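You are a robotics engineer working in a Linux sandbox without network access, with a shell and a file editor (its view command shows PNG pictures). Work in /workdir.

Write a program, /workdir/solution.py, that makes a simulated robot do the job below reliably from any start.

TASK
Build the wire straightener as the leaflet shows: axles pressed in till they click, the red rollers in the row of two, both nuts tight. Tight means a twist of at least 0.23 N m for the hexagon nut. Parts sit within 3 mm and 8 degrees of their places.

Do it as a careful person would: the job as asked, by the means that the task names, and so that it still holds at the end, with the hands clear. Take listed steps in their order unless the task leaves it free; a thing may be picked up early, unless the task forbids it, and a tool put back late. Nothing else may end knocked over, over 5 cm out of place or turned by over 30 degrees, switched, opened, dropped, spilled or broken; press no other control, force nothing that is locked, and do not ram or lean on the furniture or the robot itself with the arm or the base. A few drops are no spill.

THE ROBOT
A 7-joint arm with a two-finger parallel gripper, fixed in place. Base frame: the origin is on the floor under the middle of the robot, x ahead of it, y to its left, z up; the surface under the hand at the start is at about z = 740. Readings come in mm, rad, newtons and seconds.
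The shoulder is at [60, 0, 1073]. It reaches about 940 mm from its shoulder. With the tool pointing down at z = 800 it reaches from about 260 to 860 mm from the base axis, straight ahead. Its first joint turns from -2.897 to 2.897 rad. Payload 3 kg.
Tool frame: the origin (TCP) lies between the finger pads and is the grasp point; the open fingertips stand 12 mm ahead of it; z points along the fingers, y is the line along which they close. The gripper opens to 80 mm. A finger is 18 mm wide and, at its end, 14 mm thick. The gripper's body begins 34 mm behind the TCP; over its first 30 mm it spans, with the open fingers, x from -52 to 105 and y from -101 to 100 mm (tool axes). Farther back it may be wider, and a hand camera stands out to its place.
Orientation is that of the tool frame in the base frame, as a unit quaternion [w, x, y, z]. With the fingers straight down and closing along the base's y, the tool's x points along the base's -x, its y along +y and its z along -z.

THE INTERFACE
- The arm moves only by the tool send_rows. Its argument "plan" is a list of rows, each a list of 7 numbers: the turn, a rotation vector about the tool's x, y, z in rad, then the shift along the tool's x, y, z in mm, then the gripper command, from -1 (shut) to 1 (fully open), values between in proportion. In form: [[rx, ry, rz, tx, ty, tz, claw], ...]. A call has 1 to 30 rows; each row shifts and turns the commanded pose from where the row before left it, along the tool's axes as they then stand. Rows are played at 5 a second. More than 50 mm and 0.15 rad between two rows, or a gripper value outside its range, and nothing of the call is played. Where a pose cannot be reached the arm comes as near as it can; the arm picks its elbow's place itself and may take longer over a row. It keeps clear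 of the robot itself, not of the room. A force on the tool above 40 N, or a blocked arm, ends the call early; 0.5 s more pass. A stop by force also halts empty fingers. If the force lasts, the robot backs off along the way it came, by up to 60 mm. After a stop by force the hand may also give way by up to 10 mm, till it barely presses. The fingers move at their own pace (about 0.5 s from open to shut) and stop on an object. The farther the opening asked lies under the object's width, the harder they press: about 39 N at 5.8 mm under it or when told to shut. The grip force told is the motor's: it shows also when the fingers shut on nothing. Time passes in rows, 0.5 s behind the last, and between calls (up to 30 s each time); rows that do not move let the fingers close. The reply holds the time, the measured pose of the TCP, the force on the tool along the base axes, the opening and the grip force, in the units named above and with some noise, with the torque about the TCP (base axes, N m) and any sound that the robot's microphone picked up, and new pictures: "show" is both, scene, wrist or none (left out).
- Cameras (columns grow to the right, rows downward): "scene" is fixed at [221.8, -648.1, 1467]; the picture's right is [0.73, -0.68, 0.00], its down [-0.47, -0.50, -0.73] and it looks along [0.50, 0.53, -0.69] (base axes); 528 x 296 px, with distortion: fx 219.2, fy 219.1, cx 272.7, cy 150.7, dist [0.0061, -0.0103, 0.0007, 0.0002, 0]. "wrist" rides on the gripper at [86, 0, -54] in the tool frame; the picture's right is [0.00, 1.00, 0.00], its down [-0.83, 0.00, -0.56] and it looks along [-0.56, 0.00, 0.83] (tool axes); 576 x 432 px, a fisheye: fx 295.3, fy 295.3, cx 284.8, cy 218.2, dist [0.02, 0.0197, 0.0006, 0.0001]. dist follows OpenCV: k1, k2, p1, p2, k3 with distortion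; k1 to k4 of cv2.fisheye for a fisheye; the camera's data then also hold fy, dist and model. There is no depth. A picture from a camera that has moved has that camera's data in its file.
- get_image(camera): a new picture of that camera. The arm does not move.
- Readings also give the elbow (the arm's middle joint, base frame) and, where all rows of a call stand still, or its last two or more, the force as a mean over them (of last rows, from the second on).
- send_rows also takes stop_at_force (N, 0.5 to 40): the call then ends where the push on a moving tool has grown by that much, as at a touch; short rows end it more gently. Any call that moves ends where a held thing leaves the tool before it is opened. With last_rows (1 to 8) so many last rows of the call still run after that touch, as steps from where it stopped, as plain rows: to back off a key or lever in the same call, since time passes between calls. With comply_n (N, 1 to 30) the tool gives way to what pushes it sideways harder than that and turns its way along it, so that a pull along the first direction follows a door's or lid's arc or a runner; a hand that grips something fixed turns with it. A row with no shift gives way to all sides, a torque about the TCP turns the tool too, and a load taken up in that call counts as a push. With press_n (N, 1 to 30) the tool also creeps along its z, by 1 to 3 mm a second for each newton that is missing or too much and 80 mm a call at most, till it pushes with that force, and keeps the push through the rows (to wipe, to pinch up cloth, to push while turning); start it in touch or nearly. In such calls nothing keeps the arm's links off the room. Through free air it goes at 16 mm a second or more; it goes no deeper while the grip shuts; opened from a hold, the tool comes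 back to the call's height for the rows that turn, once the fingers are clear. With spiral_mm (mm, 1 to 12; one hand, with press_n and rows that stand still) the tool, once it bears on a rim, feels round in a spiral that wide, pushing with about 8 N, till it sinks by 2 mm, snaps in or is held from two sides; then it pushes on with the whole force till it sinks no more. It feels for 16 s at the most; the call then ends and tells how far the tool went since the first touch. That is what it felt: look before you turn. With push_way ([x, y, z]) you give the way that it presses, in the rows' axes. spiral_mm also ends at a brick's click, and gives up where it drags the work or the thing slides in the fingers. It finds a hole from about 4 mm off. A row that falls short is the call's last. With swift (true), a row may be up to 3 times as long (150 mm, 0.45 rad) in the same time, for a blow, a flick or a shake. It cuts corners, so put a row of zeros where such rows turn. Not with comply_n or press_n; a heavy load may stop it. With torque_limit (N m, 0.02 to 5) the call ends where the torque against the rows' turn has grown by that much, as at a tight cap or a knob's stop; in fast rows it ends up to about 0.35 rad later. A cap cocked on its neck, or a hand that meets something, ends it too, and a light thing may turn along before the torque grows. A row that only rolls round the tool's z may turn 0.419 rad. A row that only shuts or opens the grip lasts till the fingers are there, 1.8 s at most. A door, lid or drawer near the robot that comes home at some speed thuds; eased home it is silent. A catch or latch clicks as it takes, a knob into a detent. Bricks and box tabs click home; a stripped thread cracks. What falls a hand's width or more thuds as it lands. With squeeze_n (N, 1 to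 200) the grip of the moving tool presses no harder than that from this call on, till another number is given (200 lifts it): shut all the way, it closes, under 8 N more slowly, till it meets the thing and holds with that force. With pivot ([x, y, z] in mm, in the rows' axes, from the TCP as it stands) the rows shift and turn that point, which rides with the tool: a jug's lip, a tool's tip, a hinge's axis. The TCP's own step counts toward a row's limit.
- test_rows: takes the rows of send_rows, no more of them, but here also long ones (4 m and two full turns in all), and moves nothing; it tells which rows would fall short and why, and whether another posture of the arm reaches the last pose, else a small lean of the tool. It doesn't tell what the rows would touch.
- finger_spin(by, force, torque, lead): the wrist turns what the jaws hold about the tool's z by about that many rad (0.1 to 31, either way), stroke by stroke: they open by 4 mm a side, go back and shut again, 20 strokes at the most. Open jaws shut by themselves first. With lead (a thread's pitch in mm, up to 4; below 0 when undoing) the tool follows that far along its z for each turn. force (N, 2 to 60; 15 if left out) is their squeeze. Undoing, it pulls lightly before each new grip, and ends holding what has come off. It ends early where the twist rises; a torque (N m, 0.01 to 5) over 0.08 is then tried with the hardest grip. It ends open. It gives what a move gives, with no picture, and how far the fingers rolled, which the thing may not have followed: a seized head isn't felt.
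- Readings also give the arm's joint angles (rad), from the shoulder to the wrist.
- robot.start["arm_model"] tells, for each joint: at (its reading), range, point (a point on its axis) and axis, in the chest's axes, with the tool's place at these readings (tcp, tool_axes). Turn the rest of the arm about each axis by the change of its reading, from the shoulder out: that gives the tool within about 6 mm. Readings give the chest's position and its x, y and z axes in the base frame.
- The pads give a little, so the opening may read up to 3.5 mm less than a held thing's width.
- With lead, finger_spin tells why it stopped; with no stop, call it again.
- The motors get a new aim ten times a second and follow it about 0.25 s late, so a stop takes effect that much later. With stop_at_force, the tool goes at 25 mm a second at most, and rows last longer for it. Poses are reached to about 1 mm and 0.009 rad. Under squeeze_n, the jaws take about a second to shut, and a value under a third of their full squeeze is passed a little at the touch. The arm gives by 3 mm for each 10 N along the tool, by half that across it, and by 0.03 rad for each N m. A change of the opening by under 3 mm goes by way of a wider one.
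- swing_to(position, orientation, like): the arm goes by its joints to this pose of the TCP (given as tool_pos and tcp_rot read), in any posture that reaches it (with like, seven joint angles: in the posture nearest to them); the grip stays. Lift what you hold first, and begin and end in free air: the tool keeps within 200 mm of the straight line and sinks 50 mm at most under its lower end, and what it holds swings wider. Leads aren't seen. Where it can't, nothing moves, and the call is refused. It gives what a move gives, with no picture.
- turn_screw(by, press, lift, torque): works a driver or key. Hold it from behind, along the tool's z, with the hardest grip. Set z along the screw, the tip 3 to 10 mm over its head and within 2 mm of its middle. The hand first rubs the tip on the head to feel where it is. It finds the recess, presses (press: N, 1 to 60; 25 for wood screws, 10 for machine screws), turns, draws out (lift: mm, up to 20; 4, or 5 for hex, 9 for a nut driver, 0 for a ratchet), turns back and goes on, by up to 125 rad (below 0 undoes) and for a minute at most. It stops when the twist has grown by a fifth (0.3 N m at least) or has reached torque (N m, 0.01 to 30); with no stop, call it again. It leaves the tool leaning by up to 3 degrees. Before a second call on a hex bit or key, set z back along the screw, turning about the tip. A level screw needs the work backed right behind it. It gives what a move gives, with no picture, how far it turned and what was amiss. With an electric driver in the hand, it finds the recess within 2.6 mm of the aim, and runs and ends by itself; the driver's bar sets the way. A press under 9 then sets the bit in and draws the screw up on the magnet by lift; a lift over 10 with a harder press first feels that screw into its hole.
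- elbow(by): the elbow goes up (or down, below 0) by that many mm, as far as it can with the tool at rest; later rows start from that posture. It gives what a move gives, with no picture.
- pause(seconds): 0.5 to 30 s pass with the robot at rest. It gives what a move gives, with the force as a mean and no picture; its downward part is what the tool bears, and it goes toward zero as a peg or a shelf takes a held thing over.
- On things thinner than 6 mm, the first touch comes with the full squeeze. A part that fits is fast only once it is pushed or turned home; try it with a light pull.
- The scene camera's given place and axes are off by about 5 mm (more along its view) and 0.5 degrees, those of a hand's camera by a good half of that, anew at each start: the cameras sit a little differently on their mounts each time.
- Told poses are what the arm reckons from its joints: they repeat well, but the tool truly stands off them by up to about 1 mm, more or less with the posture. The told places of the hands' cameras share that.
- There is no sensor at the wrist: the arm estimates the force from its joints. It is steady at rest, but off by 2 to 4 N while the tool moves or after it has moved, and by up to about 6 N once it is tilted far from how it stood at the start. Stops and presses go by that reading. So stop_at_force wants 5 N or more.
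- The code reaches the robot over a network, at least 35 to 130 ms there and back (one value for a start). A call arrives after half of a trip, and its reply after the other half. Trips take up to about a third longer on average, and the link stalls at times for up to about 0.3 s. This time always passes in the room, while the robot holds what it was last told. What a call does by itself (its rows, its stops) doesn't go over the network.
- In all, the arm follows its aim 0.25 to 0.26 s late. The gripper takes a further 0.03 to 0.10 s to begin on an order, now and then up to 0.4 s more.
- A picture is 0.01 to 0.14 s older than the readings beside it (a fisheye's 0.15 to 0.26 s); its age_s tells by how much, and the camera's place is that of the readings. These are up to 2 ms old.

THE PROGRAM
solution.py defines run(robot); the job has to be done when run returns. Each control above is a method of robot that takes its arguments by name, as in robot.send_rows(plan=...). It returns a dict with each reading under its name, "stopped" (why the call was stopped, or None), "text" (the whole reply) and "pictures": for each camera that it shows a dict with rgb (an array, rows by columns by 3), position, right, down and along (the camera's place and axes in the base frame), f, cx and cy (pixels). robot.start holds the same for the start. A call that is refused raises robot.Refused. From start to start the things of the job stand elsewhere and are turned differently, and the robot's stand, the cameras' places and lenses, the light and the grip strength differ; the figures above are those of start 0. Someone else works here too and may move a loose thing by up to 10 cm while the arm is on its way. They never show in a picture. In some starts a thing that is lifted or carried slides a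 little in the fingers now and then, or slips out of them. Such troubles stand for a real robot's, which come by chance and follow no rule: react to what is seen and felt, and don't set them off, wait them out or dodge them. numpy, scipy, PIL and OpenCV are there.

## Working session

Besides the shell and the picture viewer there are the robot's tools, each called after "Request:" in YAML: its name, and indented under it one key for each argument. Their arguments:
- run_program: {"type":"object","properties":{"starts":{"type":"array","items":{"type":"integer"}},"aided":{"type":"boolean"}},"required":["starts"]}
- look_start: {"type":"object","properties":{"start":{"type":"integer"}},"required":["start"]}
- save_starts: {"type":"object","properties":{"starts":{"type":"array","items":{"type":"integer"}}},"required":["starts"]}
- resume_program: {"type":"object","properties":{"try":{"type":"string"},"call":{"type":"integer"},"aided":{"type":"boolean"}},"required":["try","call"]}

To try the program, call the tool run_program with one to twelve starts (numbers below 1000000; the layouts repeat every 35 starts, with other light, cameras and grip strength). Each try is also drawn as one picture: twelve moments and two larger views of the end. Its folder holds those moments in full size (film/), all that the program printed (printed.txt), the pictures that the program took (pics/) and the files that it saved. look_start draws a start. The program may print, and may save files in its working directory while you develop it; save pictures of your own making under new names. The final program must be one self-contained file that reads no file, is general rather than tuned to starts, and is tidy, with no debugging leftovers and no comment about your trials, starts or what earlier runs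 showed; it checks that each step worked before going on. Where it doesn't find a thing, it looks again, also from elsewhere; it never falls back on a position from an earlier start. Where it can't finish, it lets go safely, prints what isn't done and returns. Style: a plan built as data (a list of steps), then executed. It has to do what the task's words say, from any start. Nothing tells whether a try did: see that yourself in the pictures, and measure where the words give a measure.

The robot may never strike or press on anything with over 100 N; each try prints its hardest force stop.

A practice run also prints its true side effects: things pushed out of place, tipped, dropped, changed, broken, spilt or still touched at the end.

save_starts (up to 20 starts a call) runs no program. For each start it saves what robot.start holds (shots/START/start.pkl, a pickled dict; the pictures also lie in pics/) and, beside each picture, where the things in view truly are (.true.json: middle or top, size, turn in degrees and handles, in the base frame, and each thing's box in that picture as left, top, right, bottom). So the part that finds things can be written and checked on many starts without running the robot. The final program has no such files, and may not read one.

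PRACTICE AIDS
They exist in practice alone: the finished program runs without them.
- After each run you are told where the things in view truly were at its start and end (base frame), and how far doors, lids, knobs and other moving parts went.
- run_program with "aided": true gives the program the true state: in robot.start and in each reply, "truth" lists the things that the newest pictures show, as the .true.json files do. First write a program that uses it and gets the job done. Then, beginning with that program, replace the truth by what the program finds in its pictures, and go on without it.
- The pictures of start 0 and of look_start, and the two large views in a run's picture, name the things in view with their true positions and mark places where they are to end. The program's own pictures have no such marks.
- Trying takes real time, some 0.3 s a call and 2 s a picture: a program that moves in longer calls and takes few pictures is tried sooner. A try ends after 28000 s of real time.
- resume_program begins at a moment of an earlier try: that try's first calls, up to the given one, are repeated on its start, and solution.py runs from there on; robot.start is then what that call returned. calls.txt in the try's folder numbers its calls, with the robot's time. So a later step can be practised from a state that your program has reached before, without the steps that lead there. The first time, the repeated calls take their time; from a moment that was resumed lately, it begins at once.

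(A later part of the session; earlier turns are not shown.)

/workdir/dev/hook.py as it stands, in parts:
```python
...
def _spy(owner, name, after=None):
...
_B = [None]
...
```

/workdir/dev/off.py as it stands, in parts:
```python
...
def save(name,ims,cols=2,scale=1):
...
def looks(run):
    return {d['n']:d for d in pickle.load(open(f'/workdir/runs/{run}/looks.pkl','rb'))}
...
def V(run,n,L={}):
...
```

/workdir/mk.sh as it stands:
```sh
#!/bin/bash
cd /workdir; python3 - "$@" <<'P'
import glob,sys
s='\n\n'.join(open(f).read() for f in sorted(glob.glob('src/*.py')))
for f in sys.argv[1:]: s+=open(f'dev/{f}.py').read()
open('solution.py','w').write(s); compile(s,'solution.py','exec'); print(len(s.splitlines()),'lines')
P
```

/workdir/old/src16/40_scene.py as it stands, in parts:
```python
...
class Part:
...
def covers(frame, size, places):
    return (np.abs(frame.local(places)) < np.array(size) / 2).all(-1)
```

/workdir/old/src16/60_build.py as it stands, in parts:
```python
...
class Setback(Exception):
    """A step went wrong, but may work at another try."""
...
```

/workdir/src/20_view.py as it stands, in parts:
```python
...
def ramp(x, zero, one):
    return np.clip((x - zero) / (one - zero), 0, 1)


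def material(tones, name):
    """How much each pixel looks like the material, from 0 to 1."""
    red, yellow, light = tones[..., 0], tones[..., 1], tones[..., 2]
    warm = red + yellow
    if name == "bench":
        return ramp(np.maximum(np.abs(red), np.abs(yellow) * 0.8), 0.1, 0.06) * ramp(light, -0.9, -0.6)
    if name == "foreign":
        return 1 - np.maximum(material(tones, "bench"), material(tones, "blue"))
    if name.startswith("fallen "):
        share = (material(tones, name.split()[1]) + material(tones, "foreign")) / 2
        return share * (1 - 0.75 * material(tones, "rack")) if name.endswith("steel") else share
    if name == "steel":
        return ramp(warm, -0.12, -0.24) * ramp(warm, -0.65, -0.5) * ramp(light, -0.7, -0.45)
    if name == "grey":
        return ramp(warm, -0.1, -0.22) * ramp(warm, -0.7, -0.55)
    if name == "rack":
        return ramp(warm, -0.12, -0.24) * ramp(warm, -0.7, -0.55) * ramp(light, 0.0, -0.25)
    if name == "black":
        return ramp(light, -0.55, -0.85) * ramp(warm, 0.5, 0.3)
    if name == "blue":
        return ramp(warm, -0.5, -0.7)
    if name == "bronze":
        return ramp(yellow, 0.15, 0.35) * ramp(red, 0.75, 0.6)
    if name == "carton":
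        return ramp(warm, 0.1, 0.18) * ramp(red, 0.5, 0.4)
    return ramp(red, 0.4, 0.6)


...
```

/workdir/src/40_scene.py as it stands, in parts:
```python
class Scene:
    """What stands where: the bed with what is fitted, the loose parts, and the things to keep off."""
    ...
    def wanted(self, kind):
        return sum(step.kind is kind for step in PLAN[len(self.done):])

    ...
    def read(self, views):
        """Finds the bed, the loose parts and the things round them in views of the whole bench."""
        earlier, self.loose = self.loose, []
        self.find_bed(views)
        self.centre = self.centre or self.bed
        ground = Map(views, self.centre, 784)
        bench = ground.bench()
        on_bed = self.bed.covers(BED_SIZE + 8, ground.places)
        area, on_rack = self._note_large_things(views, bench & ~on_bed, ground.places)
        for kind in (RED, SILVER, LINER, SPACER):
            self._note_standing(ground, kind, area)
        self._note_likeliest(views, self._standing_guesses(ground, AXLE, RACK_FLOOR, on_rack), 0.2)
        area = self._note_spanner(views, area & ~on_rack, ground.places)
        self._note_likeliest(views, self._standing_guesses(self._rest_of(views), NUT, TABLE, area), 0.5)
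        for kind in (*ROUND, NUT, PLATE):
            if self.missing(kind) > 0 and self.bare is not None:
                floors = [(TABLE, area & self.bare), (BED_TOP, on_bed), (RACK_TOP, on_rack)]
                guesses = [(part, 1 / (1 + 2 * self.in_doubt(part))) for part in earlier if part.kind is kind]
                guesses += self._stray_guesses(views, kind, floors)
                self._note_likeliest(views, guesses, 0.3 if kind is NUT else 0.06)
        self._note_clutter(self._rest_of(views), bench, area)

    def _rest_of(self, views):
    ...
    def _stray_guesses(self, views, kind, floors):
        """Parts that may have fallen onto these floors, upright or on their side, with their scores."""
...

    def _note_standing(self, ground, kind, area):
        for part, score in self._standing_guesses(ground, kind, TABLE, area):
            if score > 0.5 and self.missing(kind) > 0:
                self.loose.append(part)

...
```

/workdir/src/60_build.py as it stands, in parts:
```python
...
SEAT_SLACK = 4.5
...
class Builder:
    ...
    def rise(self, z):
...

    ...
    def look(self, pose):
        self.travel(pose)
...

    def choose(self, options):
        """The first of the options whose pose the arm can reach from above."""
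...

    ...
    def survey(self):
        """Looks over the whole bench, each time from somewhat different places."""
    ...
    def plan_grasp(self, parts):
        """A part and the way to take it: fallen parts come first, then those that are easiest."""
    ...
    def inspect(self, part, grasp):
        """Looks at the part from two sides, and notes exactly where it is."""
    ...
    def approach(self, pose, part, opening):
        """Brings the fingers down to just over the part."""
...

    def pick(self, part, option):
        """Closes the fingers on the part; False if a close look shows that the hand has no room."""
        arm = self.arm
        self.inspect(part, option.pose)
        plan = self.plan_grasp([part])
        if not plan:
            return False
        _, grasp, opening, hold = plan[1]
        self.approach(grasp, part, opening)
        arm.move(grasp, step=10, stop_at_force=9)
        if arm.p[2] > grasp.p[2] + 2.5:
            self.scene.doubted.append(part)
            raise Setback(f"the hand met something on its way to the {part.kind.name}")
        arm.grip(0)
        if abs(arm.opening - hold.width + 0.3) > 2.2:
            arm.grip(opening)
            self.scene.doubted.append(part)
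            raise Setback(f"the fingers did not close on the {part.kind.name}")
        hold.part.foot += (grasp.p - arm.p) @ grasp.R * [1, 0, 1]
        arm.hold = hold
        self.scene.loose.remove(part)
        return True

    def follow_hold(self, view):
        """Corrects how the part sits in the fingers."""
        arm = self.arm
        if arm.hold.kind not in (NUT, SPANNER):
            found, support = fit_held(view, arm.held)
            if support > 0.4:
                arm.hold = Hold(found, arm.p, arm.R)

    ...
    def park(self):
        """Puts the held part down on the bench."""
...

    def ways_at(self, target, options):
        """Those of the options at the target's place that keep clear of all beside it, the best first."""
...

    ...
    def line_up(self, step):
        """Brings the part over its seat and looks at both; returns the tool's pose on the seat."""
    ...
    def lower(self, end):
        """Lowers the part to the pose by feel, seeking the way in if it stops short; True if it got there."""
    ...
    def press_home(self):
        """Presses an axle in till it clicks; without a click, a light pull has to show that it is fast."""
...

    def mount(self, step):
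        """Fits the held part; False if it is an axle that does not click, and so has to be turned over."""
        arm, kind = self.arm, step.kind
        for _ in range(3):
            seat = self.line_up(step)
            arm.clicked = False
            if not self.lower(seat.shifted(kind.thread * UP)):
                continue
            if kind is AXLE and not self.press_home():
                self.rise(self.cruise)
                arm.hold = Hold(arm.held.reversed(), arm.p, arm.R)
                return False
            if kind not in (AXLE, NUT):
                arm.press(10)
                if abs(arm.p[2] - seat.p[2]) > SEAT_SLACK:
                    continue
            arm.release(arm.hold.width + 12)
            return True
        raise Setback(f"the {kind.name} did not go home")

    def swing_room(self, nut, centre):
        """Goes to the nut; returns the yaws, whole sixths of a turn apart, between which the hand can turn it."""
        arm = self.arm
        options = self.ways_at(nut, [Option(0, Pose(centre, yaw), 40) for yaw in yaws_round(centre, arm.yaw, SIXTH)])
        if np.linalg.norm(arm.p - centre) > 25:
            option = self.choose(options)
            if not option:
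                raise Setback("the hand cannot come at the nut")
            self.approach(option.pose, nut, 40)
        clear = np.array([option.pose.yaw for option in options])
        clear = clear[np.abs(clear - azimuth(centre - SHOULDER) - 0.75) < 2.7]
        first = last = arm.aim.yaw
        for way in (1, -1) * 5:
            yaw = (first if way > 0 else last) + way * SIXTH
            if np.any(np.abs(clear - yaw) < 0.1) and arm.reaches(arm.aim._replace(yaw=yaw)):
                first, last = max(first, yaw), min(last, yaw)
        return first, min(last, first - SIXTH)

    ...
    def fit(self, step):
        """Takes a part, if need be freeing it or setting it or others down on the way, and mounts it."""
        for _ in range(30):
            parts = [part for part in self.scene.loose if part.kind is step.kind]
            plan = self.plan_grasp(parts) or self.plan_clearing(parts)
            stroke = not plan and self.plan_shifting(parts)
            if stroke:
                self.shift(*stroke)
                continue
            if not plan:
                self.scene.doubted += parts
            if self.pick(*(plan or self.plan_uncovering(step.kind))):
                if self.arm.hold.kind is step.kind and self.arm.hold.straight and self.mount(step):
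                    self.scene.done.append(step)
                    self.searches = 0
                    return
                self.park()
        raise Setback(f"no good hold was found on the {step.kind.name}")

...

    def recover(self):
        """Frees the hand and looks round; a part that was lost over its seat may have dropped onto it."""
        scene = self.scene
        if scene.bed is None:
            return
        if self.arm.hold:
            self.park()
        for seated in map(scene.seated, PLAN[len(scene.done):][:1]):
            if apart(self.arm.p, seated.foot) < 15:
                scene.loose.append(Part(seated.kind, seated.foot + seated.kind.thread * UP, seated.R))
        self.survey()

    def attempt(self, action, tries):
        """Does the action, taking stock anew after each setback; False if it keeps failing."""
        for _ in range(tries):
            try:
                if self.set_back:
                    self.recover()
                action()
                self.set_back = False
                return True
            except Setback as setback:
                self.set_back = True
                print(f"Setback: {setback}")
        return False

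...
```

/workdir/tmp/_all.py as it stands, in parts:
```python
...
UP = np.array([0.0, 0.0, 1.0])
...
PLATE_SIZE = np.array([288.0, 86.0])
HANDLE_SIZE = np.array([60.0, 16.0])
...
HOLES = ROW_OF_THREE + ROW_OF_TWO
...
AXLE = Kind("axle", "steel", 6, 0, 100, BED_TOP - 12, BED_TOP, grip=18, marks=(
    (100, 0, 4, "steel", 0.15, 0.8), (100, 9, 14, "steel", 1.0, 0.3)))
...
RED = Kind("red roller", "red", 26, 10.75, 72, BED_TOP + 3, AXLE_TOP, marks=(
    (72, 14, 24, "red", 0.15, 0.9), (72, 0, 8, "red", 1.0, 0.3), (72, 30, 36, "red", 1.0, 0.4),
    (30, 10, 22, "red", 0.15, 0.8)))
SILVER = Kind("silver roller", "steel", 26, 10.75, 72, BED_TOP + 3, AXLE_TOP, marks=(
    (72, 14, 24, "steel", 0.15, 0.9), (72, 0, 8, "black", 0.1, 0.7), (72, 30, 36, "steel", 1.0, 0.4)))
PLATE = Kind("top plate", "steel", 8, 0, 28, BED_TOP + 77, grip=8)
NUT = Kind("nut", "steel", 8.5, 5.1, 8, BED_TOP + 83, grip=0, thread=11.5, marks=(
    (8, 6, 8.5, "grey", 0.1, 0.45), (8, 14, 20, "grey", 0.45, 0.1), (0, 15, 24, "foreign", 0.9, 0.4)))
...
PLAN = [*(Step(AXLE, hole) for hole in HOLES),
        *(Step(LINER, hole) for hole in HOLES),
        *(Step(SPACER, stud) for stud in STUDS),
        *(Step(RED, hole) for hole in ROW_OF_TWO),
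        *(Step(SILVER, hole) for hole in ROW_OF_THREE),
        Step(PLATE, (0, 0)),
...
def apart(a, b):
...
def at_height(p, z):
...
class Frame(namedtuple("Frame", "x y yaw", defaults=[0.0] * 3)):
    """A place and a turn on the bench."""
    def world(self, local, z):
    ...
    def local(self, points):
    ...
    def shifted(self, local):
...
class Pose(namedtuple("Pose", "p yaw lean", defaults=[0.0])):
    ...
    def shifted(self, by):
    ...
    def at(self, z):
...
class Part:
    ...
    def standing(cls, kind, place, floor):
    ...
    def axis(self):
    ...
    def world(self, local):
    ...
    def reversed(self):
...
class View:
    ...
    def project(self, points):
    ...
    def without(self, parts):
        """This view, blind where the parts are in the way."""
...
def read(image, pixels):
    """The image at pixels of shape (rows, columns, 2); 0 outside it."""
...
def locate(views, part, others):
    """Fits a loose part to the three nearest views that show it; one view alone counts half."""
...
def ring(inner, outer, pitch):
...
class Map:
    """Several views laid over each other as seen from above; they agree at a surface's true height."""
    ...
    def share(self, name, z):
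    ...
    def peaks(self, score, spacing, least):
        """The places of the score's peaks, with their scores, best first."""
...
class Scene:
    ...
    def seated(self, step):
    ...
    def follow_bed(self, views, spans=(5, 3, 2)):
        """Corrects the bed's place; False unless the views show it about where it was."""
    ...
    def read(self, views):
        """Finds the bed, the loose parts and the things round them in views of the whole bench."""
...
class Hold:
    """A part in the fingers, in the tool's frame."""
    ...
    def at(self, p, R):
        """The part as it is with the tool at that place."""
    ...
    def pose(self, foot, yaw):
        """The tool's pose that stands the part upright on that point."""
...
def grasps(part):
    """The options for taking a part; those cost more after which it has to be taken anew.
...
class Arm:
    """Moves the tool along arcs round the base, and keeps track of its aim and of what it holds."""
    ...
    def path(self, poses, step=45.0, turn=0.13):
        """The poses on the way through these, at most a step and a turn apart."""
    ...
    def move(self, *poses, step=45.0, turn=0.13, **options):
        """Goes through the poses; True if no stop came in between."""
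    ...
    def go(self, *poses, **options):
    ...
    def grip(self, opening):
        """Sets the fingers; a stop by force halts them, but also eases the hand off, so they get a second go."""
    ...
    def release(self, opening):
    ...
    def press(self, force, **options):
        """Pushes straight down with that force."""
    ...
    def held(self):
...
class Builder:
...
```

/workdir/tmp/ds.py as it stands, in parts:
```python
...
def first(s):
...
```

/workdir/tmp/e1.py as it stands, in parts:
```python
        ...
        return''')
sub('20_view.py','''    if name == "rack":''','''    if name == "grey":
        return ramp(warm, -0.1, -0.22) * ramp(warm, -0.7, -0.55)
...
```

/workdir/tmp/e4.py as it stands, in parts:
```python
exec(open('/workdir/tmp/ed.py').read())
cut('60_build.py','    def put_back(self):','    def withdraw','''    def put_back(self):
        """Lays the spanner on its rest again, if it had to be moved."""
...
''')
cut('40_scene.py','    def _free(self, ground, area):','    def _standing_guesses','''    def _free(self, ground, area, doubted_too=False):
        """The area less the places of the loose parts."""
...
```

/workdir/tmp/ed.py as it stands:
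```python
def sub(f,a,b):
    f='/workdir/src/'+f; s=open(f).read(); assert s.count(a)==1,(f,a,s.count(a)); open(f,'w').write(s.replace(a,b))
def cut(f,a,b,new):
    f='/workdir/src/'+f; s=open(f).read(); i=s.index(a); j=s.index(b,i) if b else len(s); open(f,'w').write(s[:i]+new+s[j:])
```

View /workdir/tmp/a.png

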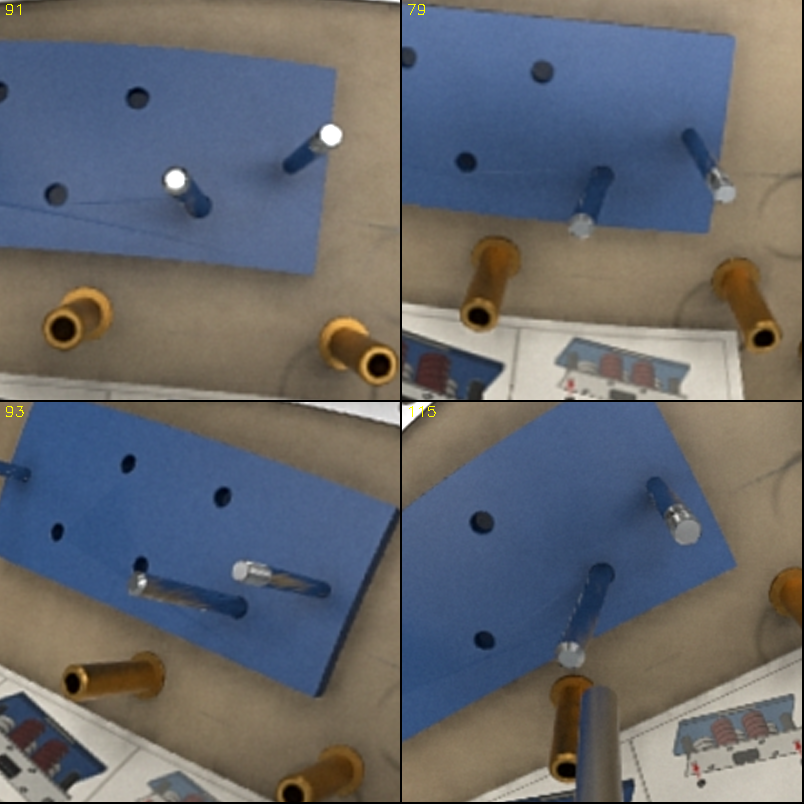

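```bash
cd /workdir && for f in runs/0{2[0-9],3[0-4]}_*/log.txt; do grep -B3 "SETBACK.*slipped" $f | grep -v "grip<release" | awk -v f=$f '/^ +#/{l=$3" "$4; for(i=5;i<=NF;i++) if($i~/^p\[/) p=$i$(i+1)$(i+2)} /SETBACK/{print $3,l,p,substr(f,6,11)}'; done | sed 's/<carry_out//; s/<attempt//' | sort | cut -c1-100 | awk '{k=$1; c[k]++; split($2,a,"<"); d[a[1]]++; if (k=="nut"||k=="top"||a[1]=="line_up"||a[1]=="lower") print} END{for(k in c) print k,c[k]; for(k in d) print k,d[k]}'; ls -d runs/0{2[0-9],3[0-4]}_* | wc -l; python3 tmp/lg.py 034_start32 90 140 "SETBACK|^read|plan_|fit_standing.*axle" | cut -c1-200 | head -30
```

```text
axle line_up<mount<fit n6 p[372.4,473.3,860.9] 034_start29
axle line_up<mount<fit n6 p[543.9,-144.9,864.6] 034_start27
nut rise<park n10 p[853.6,238.4,965.9] 030_start20
nut travel<look<line_up n14 p[577.6,-228.4,895.4] 022_start3/
nut travel<look<line_up n16 p[204.7,-521.9,895.0] 022_start2/
top rise<travel<look n7 p[374.2,219.5,900.7] 033_start87
top travel<look<line_up n16 p[302.3,-371.3,899.2] 022_start2/
spacer 5
nut 3
bronze 17
red 4
axle 18
top 2
silver 4
travel 23
rise 28
line_up 2
62
plan_grasp [axle@(153.7,803.4,0.0) [23.78 Pose([153.7, 803.4, 826.0],1.57,-0.10) 30.00 Hold(axle,[8.19, 0.0, 81.59],-0.100)]]
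fit_standing [[V104 V102] axle@(153.7,803.4,0.0)] -> [axle@(152.2,809.9,0.0) 0.66]
plan_grasp [axle@(152.2,809.9,0.0) [27.52 Pose([152.2, 809.9, 826.0],1.57,-0.10) 30.00 Hold(axle,[8.19, 0.0, 81.59],-0.100)]]
plan_grasp None
plan_clearing None
plan_shifting [ []] -> None
SETBACK no axle is to be seen within reach
```

```bash
cd /workdir && python3 - <<'P'
import sys; sys.path.insert(0,'tmp')
from ed import *
cut('60_build.py','    def pick(self','    def follow_hold(','''    def close_on(self, part, option):
        """Lowers the fingers round the part by feel, and closes them on it."""
        arm = self.arm
        _, grasp, opening, hold = option
        self.approach(grasp, part, opening)
        arm.move(grasp, step=10, stop_at_force=9)
        if arm.p[2] > grasp.p[2] + 2.5:
            self.scene.doubted.append(part)
            raise Setback(f"the hand met something on its way to the {part.kind.name}")
        arm.grip(0)
        if abs(arm.opening - hold.width + 0.3) > 2.2:
            arm.grip(opening)
            self.scene.doubted.append(part)
            raise Setback(f"the fingers did not close on the {part.kind.name}")
        hold.part.foot += (grasp.p - arm.p) @ grasp.R * [1, 0, 1]
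        arm.hold = hold

    def pick(self, part, option):
        """Takes a loose part; False if a close look shows that the hand has no room."""
        self.inspect(part, option.pose)
        plan = self.plan_grasp([part])
        if plan:
            self.close_on(*plan)
            self.scene.loose.remove(part)
        return bool(plan)

''')
cut('60_build.py','    def mount(self','    def swing_room(','''    def send_home(self, step, seat):
        """Seats the held part and lets go; False if it stops short, or is an axle that has to be turned over."""
        arm, kind = self.arm, step.kind
        arm.clicked = False
        if not self.lower(seat.shifted(kind.thread * UP)):
            return False
        if kind is AXLE and not self.press_home():
            self.rise(self.cruise)
            arm.hold = Hold(arm.held.reversed(), arm.p, arm.R)
            return False
        if kind not in (AXLE, NUT):
            arm.press(10)
            if abs(arm.p[2] - seat.p[2]) > SEAT_SLACK:
                return False
        arm.release(arm.hold.width + 12)
        self.scene.done.append(step)
        self.searches = 0
        return True

    def mount(self, step):
        """Fits the held part; False if it has to be set down and taken anew first."""
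        for _ in range(3):
            if not self.arm.hold.straight:
                return False
            if self.send_home(step, self.line_up(step)):
                return True
        raise Setback(f"the {step.kind.name} did not go home")

    def try_seat(self, step):
        """Feels whether a part that was lost over its seat has dropped onto it, and if so sends it home."""
        arm, scene = self.arm, self.scene
        part = scene.seated(step)
        part.foot[2] += step.kind.thread
        options = [option._replace(opening=max(option.opening, 44)) for option in grasps(part) if option.hold.straight]
        option = self.choose(self.ways_at(part, options))
        if option and scene.follow_bed([self.look(option.pose.at(self.cruise)).without([part])]):
            with suppress(Setback):
                self.close_on(part, option)
        if arm.hold and not self.send_home(step, arm.hold.pose(scene.seated(step).foot, arm.aim.yaw)):
            self.park()

''')
sub('60_build.py','''                if self.arm.hold.kind is step.kind and self.arm.hold.straight and self.mount(step):
                    self.scene.done.append(step)
                    self.searches = 0
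                    return
''','''                if self.arm.hold.kind is step.kind and self.mount(step):
                    return
''')
cut('60_build.py','    def recover(self','    def attempt(','''    def recover(self):
        """Frees the hand, tries the seat if that is where things went wrong, and looks round."""
        scene = self.scene
        if scene.bed is None:
            return
        at_hand = [step for step in PLAN[len(scene.done):][:1] if apart(self.arm.p, scene.seated(step).foot) < 30]
        if self.arm.hold:
            self.park()
        for step in at_hand:
            self.try_seat(step)
        self.survey()

''')
P
./mk.sh; awk 'length>120 {print FILENAME": "FNR}' src/*; cat tmp/sv.py; grep -l "SETBACK" runs/03[034]*/log.txt | while read f; do awk -v f=$f '/carry_out.*nut/{n=1} /carry_out.*top plate/{p=1} /^ +#/{c=$1} /^read/{if(p) print f,c,n}' $f; done
```

```text
1768 lines
# sv.py run first_call_of_survey [done]  -> re-read a survey offline
exec(open('/workdir/tmp/t9.py').read().split("if __name__")[0])
_nl=Scene._note_likeliest
def nl(s,views,guesses,least):
    R=sorted([(locate(views,p,s.known),sc) for p,sc in guesses if s.missing(p.kind)>0],key=lambda r:-r[0].support**2*r[1])
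    if R: print('   ',R[0][0].found.kind.name,least,' '.join(f"{'S' if f.found.upright else 'L'}({f.found.middle[0]:.0f},{f.found.middle[1]:.0f},{f.found.floor:.0f}){sc:.2f}*{f.support:.2f}" for f,sc in R[:7]))
    _nl(s,views,guesses,least)
Scene._note_likeliest=nl
def resurvey(r,a,done=None):
    L=looks(r); ns=[n for n in L if n>=a][:10]; Vs=[V(r,n) for n in ns]; d=L[ns[0]]
    n0=[n for n in L if L[n]['bed']][:10]
    sc=Scene(); sc.bed=Frame(*L[n0[0]]['bed']); sc.read([V(r,n) for n in n0])
    sc.loose=[part_of(t) for t in d.get('parts',[])]; sc.bed=Frame(*d['bed'])
    sc.done=PLAN[:d['done'] if done is None else done]
    t0=time.time(); sc.read(Vs)
    print(r,a,len(sc.done),round(time.time()-t0,1),'missing',{k.name:sc.missing(k) for k in KINDS.values() if sc.missing(k)})
    return sc,Vs
if __name__=='__main__':
    ims=[]
    for a in sys.argv[1:]:
        q=a.split(':'); sc,Vs=resurvey(q[0],*map(int,q[1:])); ims.append(show(sc,Vs))
    save('tmp/a.png',ims,min(2,len(ims)))
runs/030_start15/log.txt #529 
runs/030_start15/log.txt #616 
runs/030_start15/log.txt #679 
runs/030_start15/log.txt #742 
runs/030_start15/log.txt #829 
runs/030_start15/log.txt #916 
runs/030_start15/log.txt #979 
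runs/030_start15/log.txt #1066 
runs/030_start15/log.txt #1129 
runs/030_start15/log.txt #1192 
runs/030_start17/log.txt #597 
runs/030_start17/log.txt #666 
runs/030_start17/log.txt #735 
runs/030_start17/log.txt #766 
runs/030_start17/log.txt #845 
runs/030_start17/log.txt #928 
runs/030_start17/log.txt #957 
runs/030_start17/log.txt #988 
runs/030_start17/log.txt #1019 
runs/030_start18/log.txt #437 
runs/030_start18/log.txt #583 1
runs/030_start20/log.txt #609 1
runs/030_start21/log.txt #556 
runs/030_start46/log.txt #668 1
runs/030_start46/log.txt #689 1
runs/030_start46/log.txt #728 1
runs/034_start30/log.txt #556 
```

```bash
cd /workdir && rm -f tmp/a.png; cat > tmp/t44.py <<'P'
exec(open('/workdir/dev/off.py').read())
ims=[]
for r,last in (('030_start18',583),('030_start20',609),('030_start46',668),('034_start30',556)):
    L=looks(r); ns=[n for n in L if n<=last][-10:]; Vs=[V(r,n) for n in ns]; bed=Frame(*L[ns[-1]]['bed'])
    g=np.dstack(np.meshgrid(np.arange(-160,160,.5),np.arange(-55,55,.5)))
    Vs.sort(key=lambda v:np.linalg.norm(v.p-at_height(bed,845)))
    for v in Vs[:2]:
        px=v.project(bed.world(g,847)); ims.append(read(v.rgb,px)*(0.3+0.7*read(v.open,px)[...,None]))
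save('tmp/a.png',ims,2)
P
python3 tmp/t44.py
```

```text
(no output)
```

View /workdir/tmp/a.png

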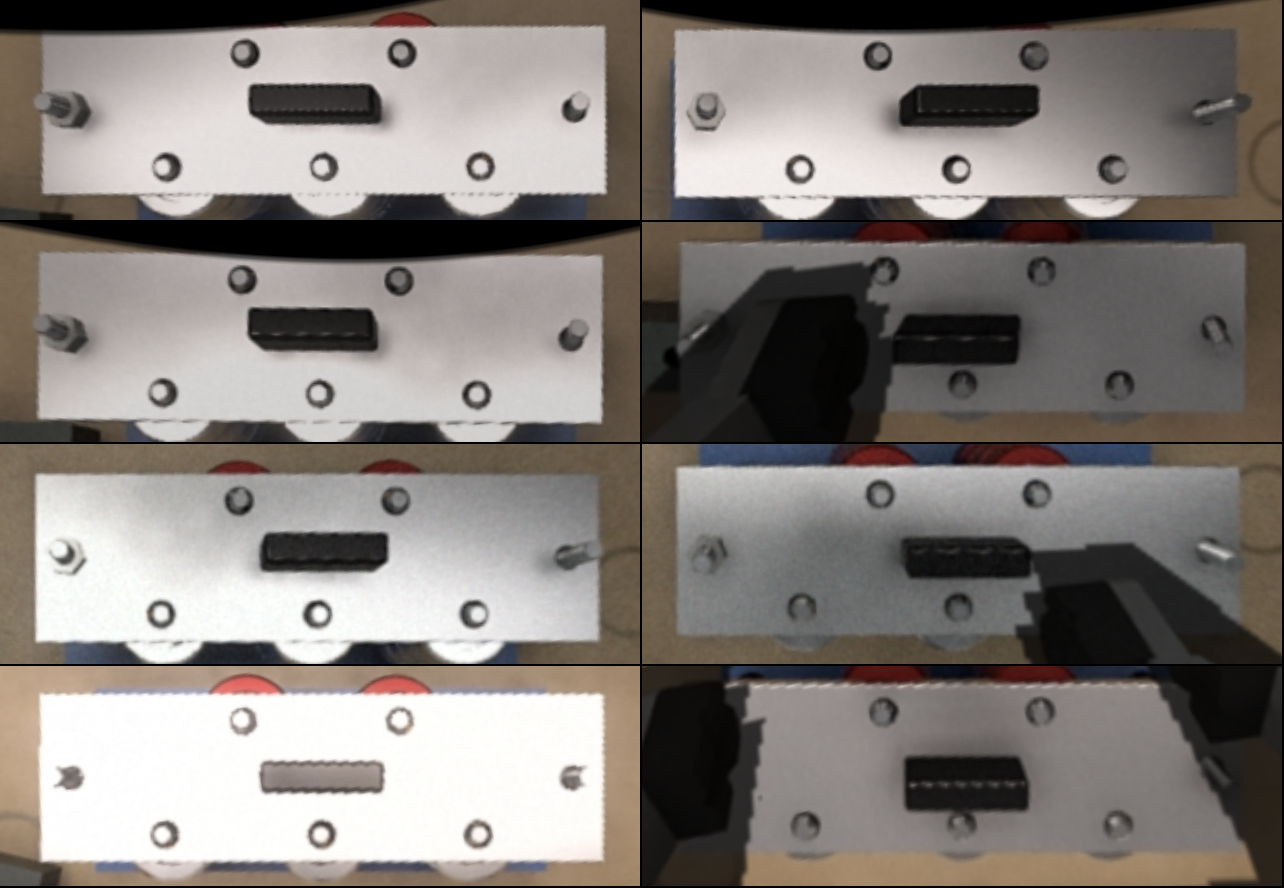

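```bash
cd /workdir && python3 - <<'P'
import sys; sys.path.insert(0,'tmp')
from ed import *
sub('20_view.py','''    if name == "steel":
''','''    if name == "edge":
        return ramp(np.hypot(*np.gradient(light)), 0.02, 0.06)
    if name == "steel":
''')
sub('40_scene.py','''                guesses += self._stray_guesses(views, kind, floors)
''','''                guesses += self._stray_guesses(views, kind, floors)
                if kind is NUT and not self.wanted(PLATE):
                    guesses += self._nuts_on_plate(views)
''')
sub('40_scene.py','''    def _note_standing(self''','''    def _nuts_on_plate(self, views):
        """Nuts that may have fallen onto the fitted plate, with their scores; steel on steel shows only by edges."""
        ground = Map(views, self.bed, 160)
        gaps = np.linalg.norm(self.bed.local(ground.places)[:, :, None] - (HOLES + STUDS), axis=-1).min(-1)
        smooth = self.bed.covers(PLATE_SIZE - 10, ground.places) & ~self.bed.covers(HANDLE_SIZE + 20, ground.places)
        edges = ground.share("edge", NUT.seat + 4) * (smooth & (gaps > 12))
        score = ramp(cv2.filter2D(edges, -1, ring(3, 10, ground.pitch)), 0.1, 0.5)
        return [(Part.standing(NUT, place, NUT.seat), worth) for place, worth in ground.peaks(score, 20, 0.3)[:3]]

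    def _note_standing(self''')
P
cat > tmp/t45.py <<'P'
exec(open('/workdir/dev/off.py').read())
S0=list(STUDS)
for r,last in (('030_start18',583),('030_start20',609),('030_start46',668),('030_start46',689),('030_start46',728),('034_start30',556),('030_start21',556),('030_start18',437)):
    L=looks(r); ns=[n for n in L if n<=last][-10:]; Vs=[V(r,n) for n in ns]; sc=Scene(); sc.bed=Frame(*L[ns[-1]]['bed'])
    for studs in (S0,S0[1:]):
        STUDS=studs; out=[]
        for p,w in sc._nuts_on_plate(Vs):
            f,s=locate(Vs,p,[]); out.append((sc.bed.local(p.foot).round().tolist(),round(w,2),sc.bed.local(f.foot).round(1).tolist(),round(s,2)))
        print(r,last,L[ns[-1]]['done'],len(studs),out)
P
python3 tmp/t45.py
```

```text
030_start18 583 19 2 []
030_start18 583 19 1 [([-119.0, 0.0], 1.0, [-123.3, 0.5], np.float64(0.51))]
030_start20 609 19 2 []
030_start20 609 19 1 [([-124.0, -7.0], 1.0, [-127.4, -4.6], np.float64(0.48))]
030_start46 668 19 2 []
030_start46 668 19 1 [([-123.0, -6.0], 1.0, [-122.1, -1.9], np.float64(0.48))]
030_start46 689 19 2 []
030_start46 689 19 1 [([-123.0, -6.0], 1.0, [-127.3, -5.9], np.float64(0.56))]
030_start46 728 19 2 []
030_start46 728 19 1 [([-123.0, -6.0], 1.0, [-124.0, -1.5], np.float64(0.59))]
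034_start30 556 18 2 []
034_start30 556 18 1 [([-126.0, -3.0], 1.0, [-123.2, 1.0], np.float64(0.52))]
030_start21 556 18 2 []
030_start21 556 18 1 [([-126.0, -6.0], 1.0, [-124.9, -0.5], np.float64(0.51))]
030_start18 437 18 2 []
030_start18 437 18 1 [([-121.0, -0.0], 1.0, [-123.7, -0.0], np.float64(0.52))]
```

```bash
cd /workdir && cat > dev/inj.py <<'P'


# ---- dev fault injection
import os as _os, re as _re
_START = int((_re.findall(r'start(\d+)', _os.getcwd()) or [0])[-1])
_INJ = dict({70: {0: 'low', 5: 'high', 18: 'low'}, 71: {1: 'high', 10: 'low', 'screw': 18}, 72: {6: 'low', 12: 'high', 18: 'plate'},
        73: {11: 'high', 15: 'low', 17: 'low'}, 74: {2: 'mid', 17: 'high', 19: 'high'}, 75: {'flip': 'red', 'screw': 19},
        76: {'flip': 'steel', 18: 'plate'}, 77: {3: 'high', 9: 'high', 18: 'high'}, 78: {13: 'low', 17: 'high', 19: 'plate'},
        79: {4: 'low', 16: 'high', 'screw': 18}}.get(_START, {}))
print('inject', _START, _INJ)
_lu = Builder.line_up
def _line_up(self, step):
    seat = _lu(self, step); arm = self.arm
    how = _INJ.pop(len(self.scene.done), None)
    if how:
        if how == 'high': arm.go(arm.aim.at(self.cruise))
        if how == 'mid': arm.go(arm.aim.shifted(40 * UP))
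        if how == 'plate':
            arm.go(arm.aim.shifted(15 * UP))
            to = self.scene.bed.world([np.sign(step.seat[0]) * 85, -12], 0)
            arm.go(arm.aim._replace(p=at_height(to, arm.aim.p[2]))); arm.go(arm.aim.at(866))
        arm.release(80)
        raise Setback(f'INJECT {step.kind.name} {how}')
    return seat
Builder.line_up = _line_up
_roll = Arm.roll; _R = [0]
def _r(self, *a, **k):
    if _INJ.get('screw') == len(_B[0].scene.done) - 1:
        _R[0] += 1
        if _R[0] == (11 if _START != 79 else 40):
            del _INJ['screw']; raise Setback('INJECT screw')
    return _roll(self, *a, **k)
Arm.roll = _r
_rw = right_way_up
def right_way_up(views, roller):
    r = _rw(views, roller)
    if _INJ.get('flip') == roller.kind.colour:
        del _INJ['flip']; print('INJECT flip', _N[0]); _FLIP.append(1); return r.reversed()
    return r
_FLIP = []
_pg = Builder.plan_grasp
def _plan_grasp(self, parts):
    odd = [p for p in parts if _FLIP and p.kind in (RED, SILVER) and p.axis[2] < 0.9]
    return _pg(self, odd or parts)
for _n in ('try_seat', 'send_home'): _spy(Builder, _n)
P
./mk.sh hook inj && rm -rf old/src_035 && cp -r src old/src_035 && python3 - <<'P'
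exec(open('/workdir/dev/off.py').read())
# offline: are there options to probe each seat?
b=Builder.__new__(Builder); b.scene=Scene()
for bed in (Frame(407,392,-0.78),Frame(543,361,2.55),Frame(514,-146,-1.52)):
    b.scene.bed=bed; out=[]
    for k,step in enumerate(PLAN):
        b.scene.done=PLAN[:k]; part=b.scene.seated(step); part.foot[2]+=step.kind.thread
        o=b.ways_at(part,[o._replace(opening=max(o.opening,44)) for o in grasps(part) if o.hold.straight])
        out.append((len(o),round(o[0].pose.p[2]) if o else None))
    print(out)
P
```

```text
1902 lines
[(40, 828), (40, 828), (40, 828), (40, 828), (40, 828), (40, 818), (40, 818), (40, 818), (40, 818), (40, 818), (40, 828), (40, 828), (40, 817), (40, 817), (40, 817), (40, 817), (40, 817), (2, 855), (18, 866), (19, 866)]
[(40, 828), (40, 828), (40, 828), (40, 828), (40, 828), (40, 818), (40, 818), (40, 818), (40, 818), (40, 818), (40, 828), (40, 828), (40, 817), (40, 817), (40, 817), (40, 817), (40, 817), (2, 855), (19, 866), (19, 866)]
[(40, 828), (40, 828), (40, 828), (40, 828), (40, 828), (40, 818), (40, 818), (40, 818), (40, 818), (40, 818), (40, 828), (40, 828), (40, 817), (40, 817), (40, 817), (40, 817), (40, 817), (2, 855), (18, 866), (18, 866)]
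```

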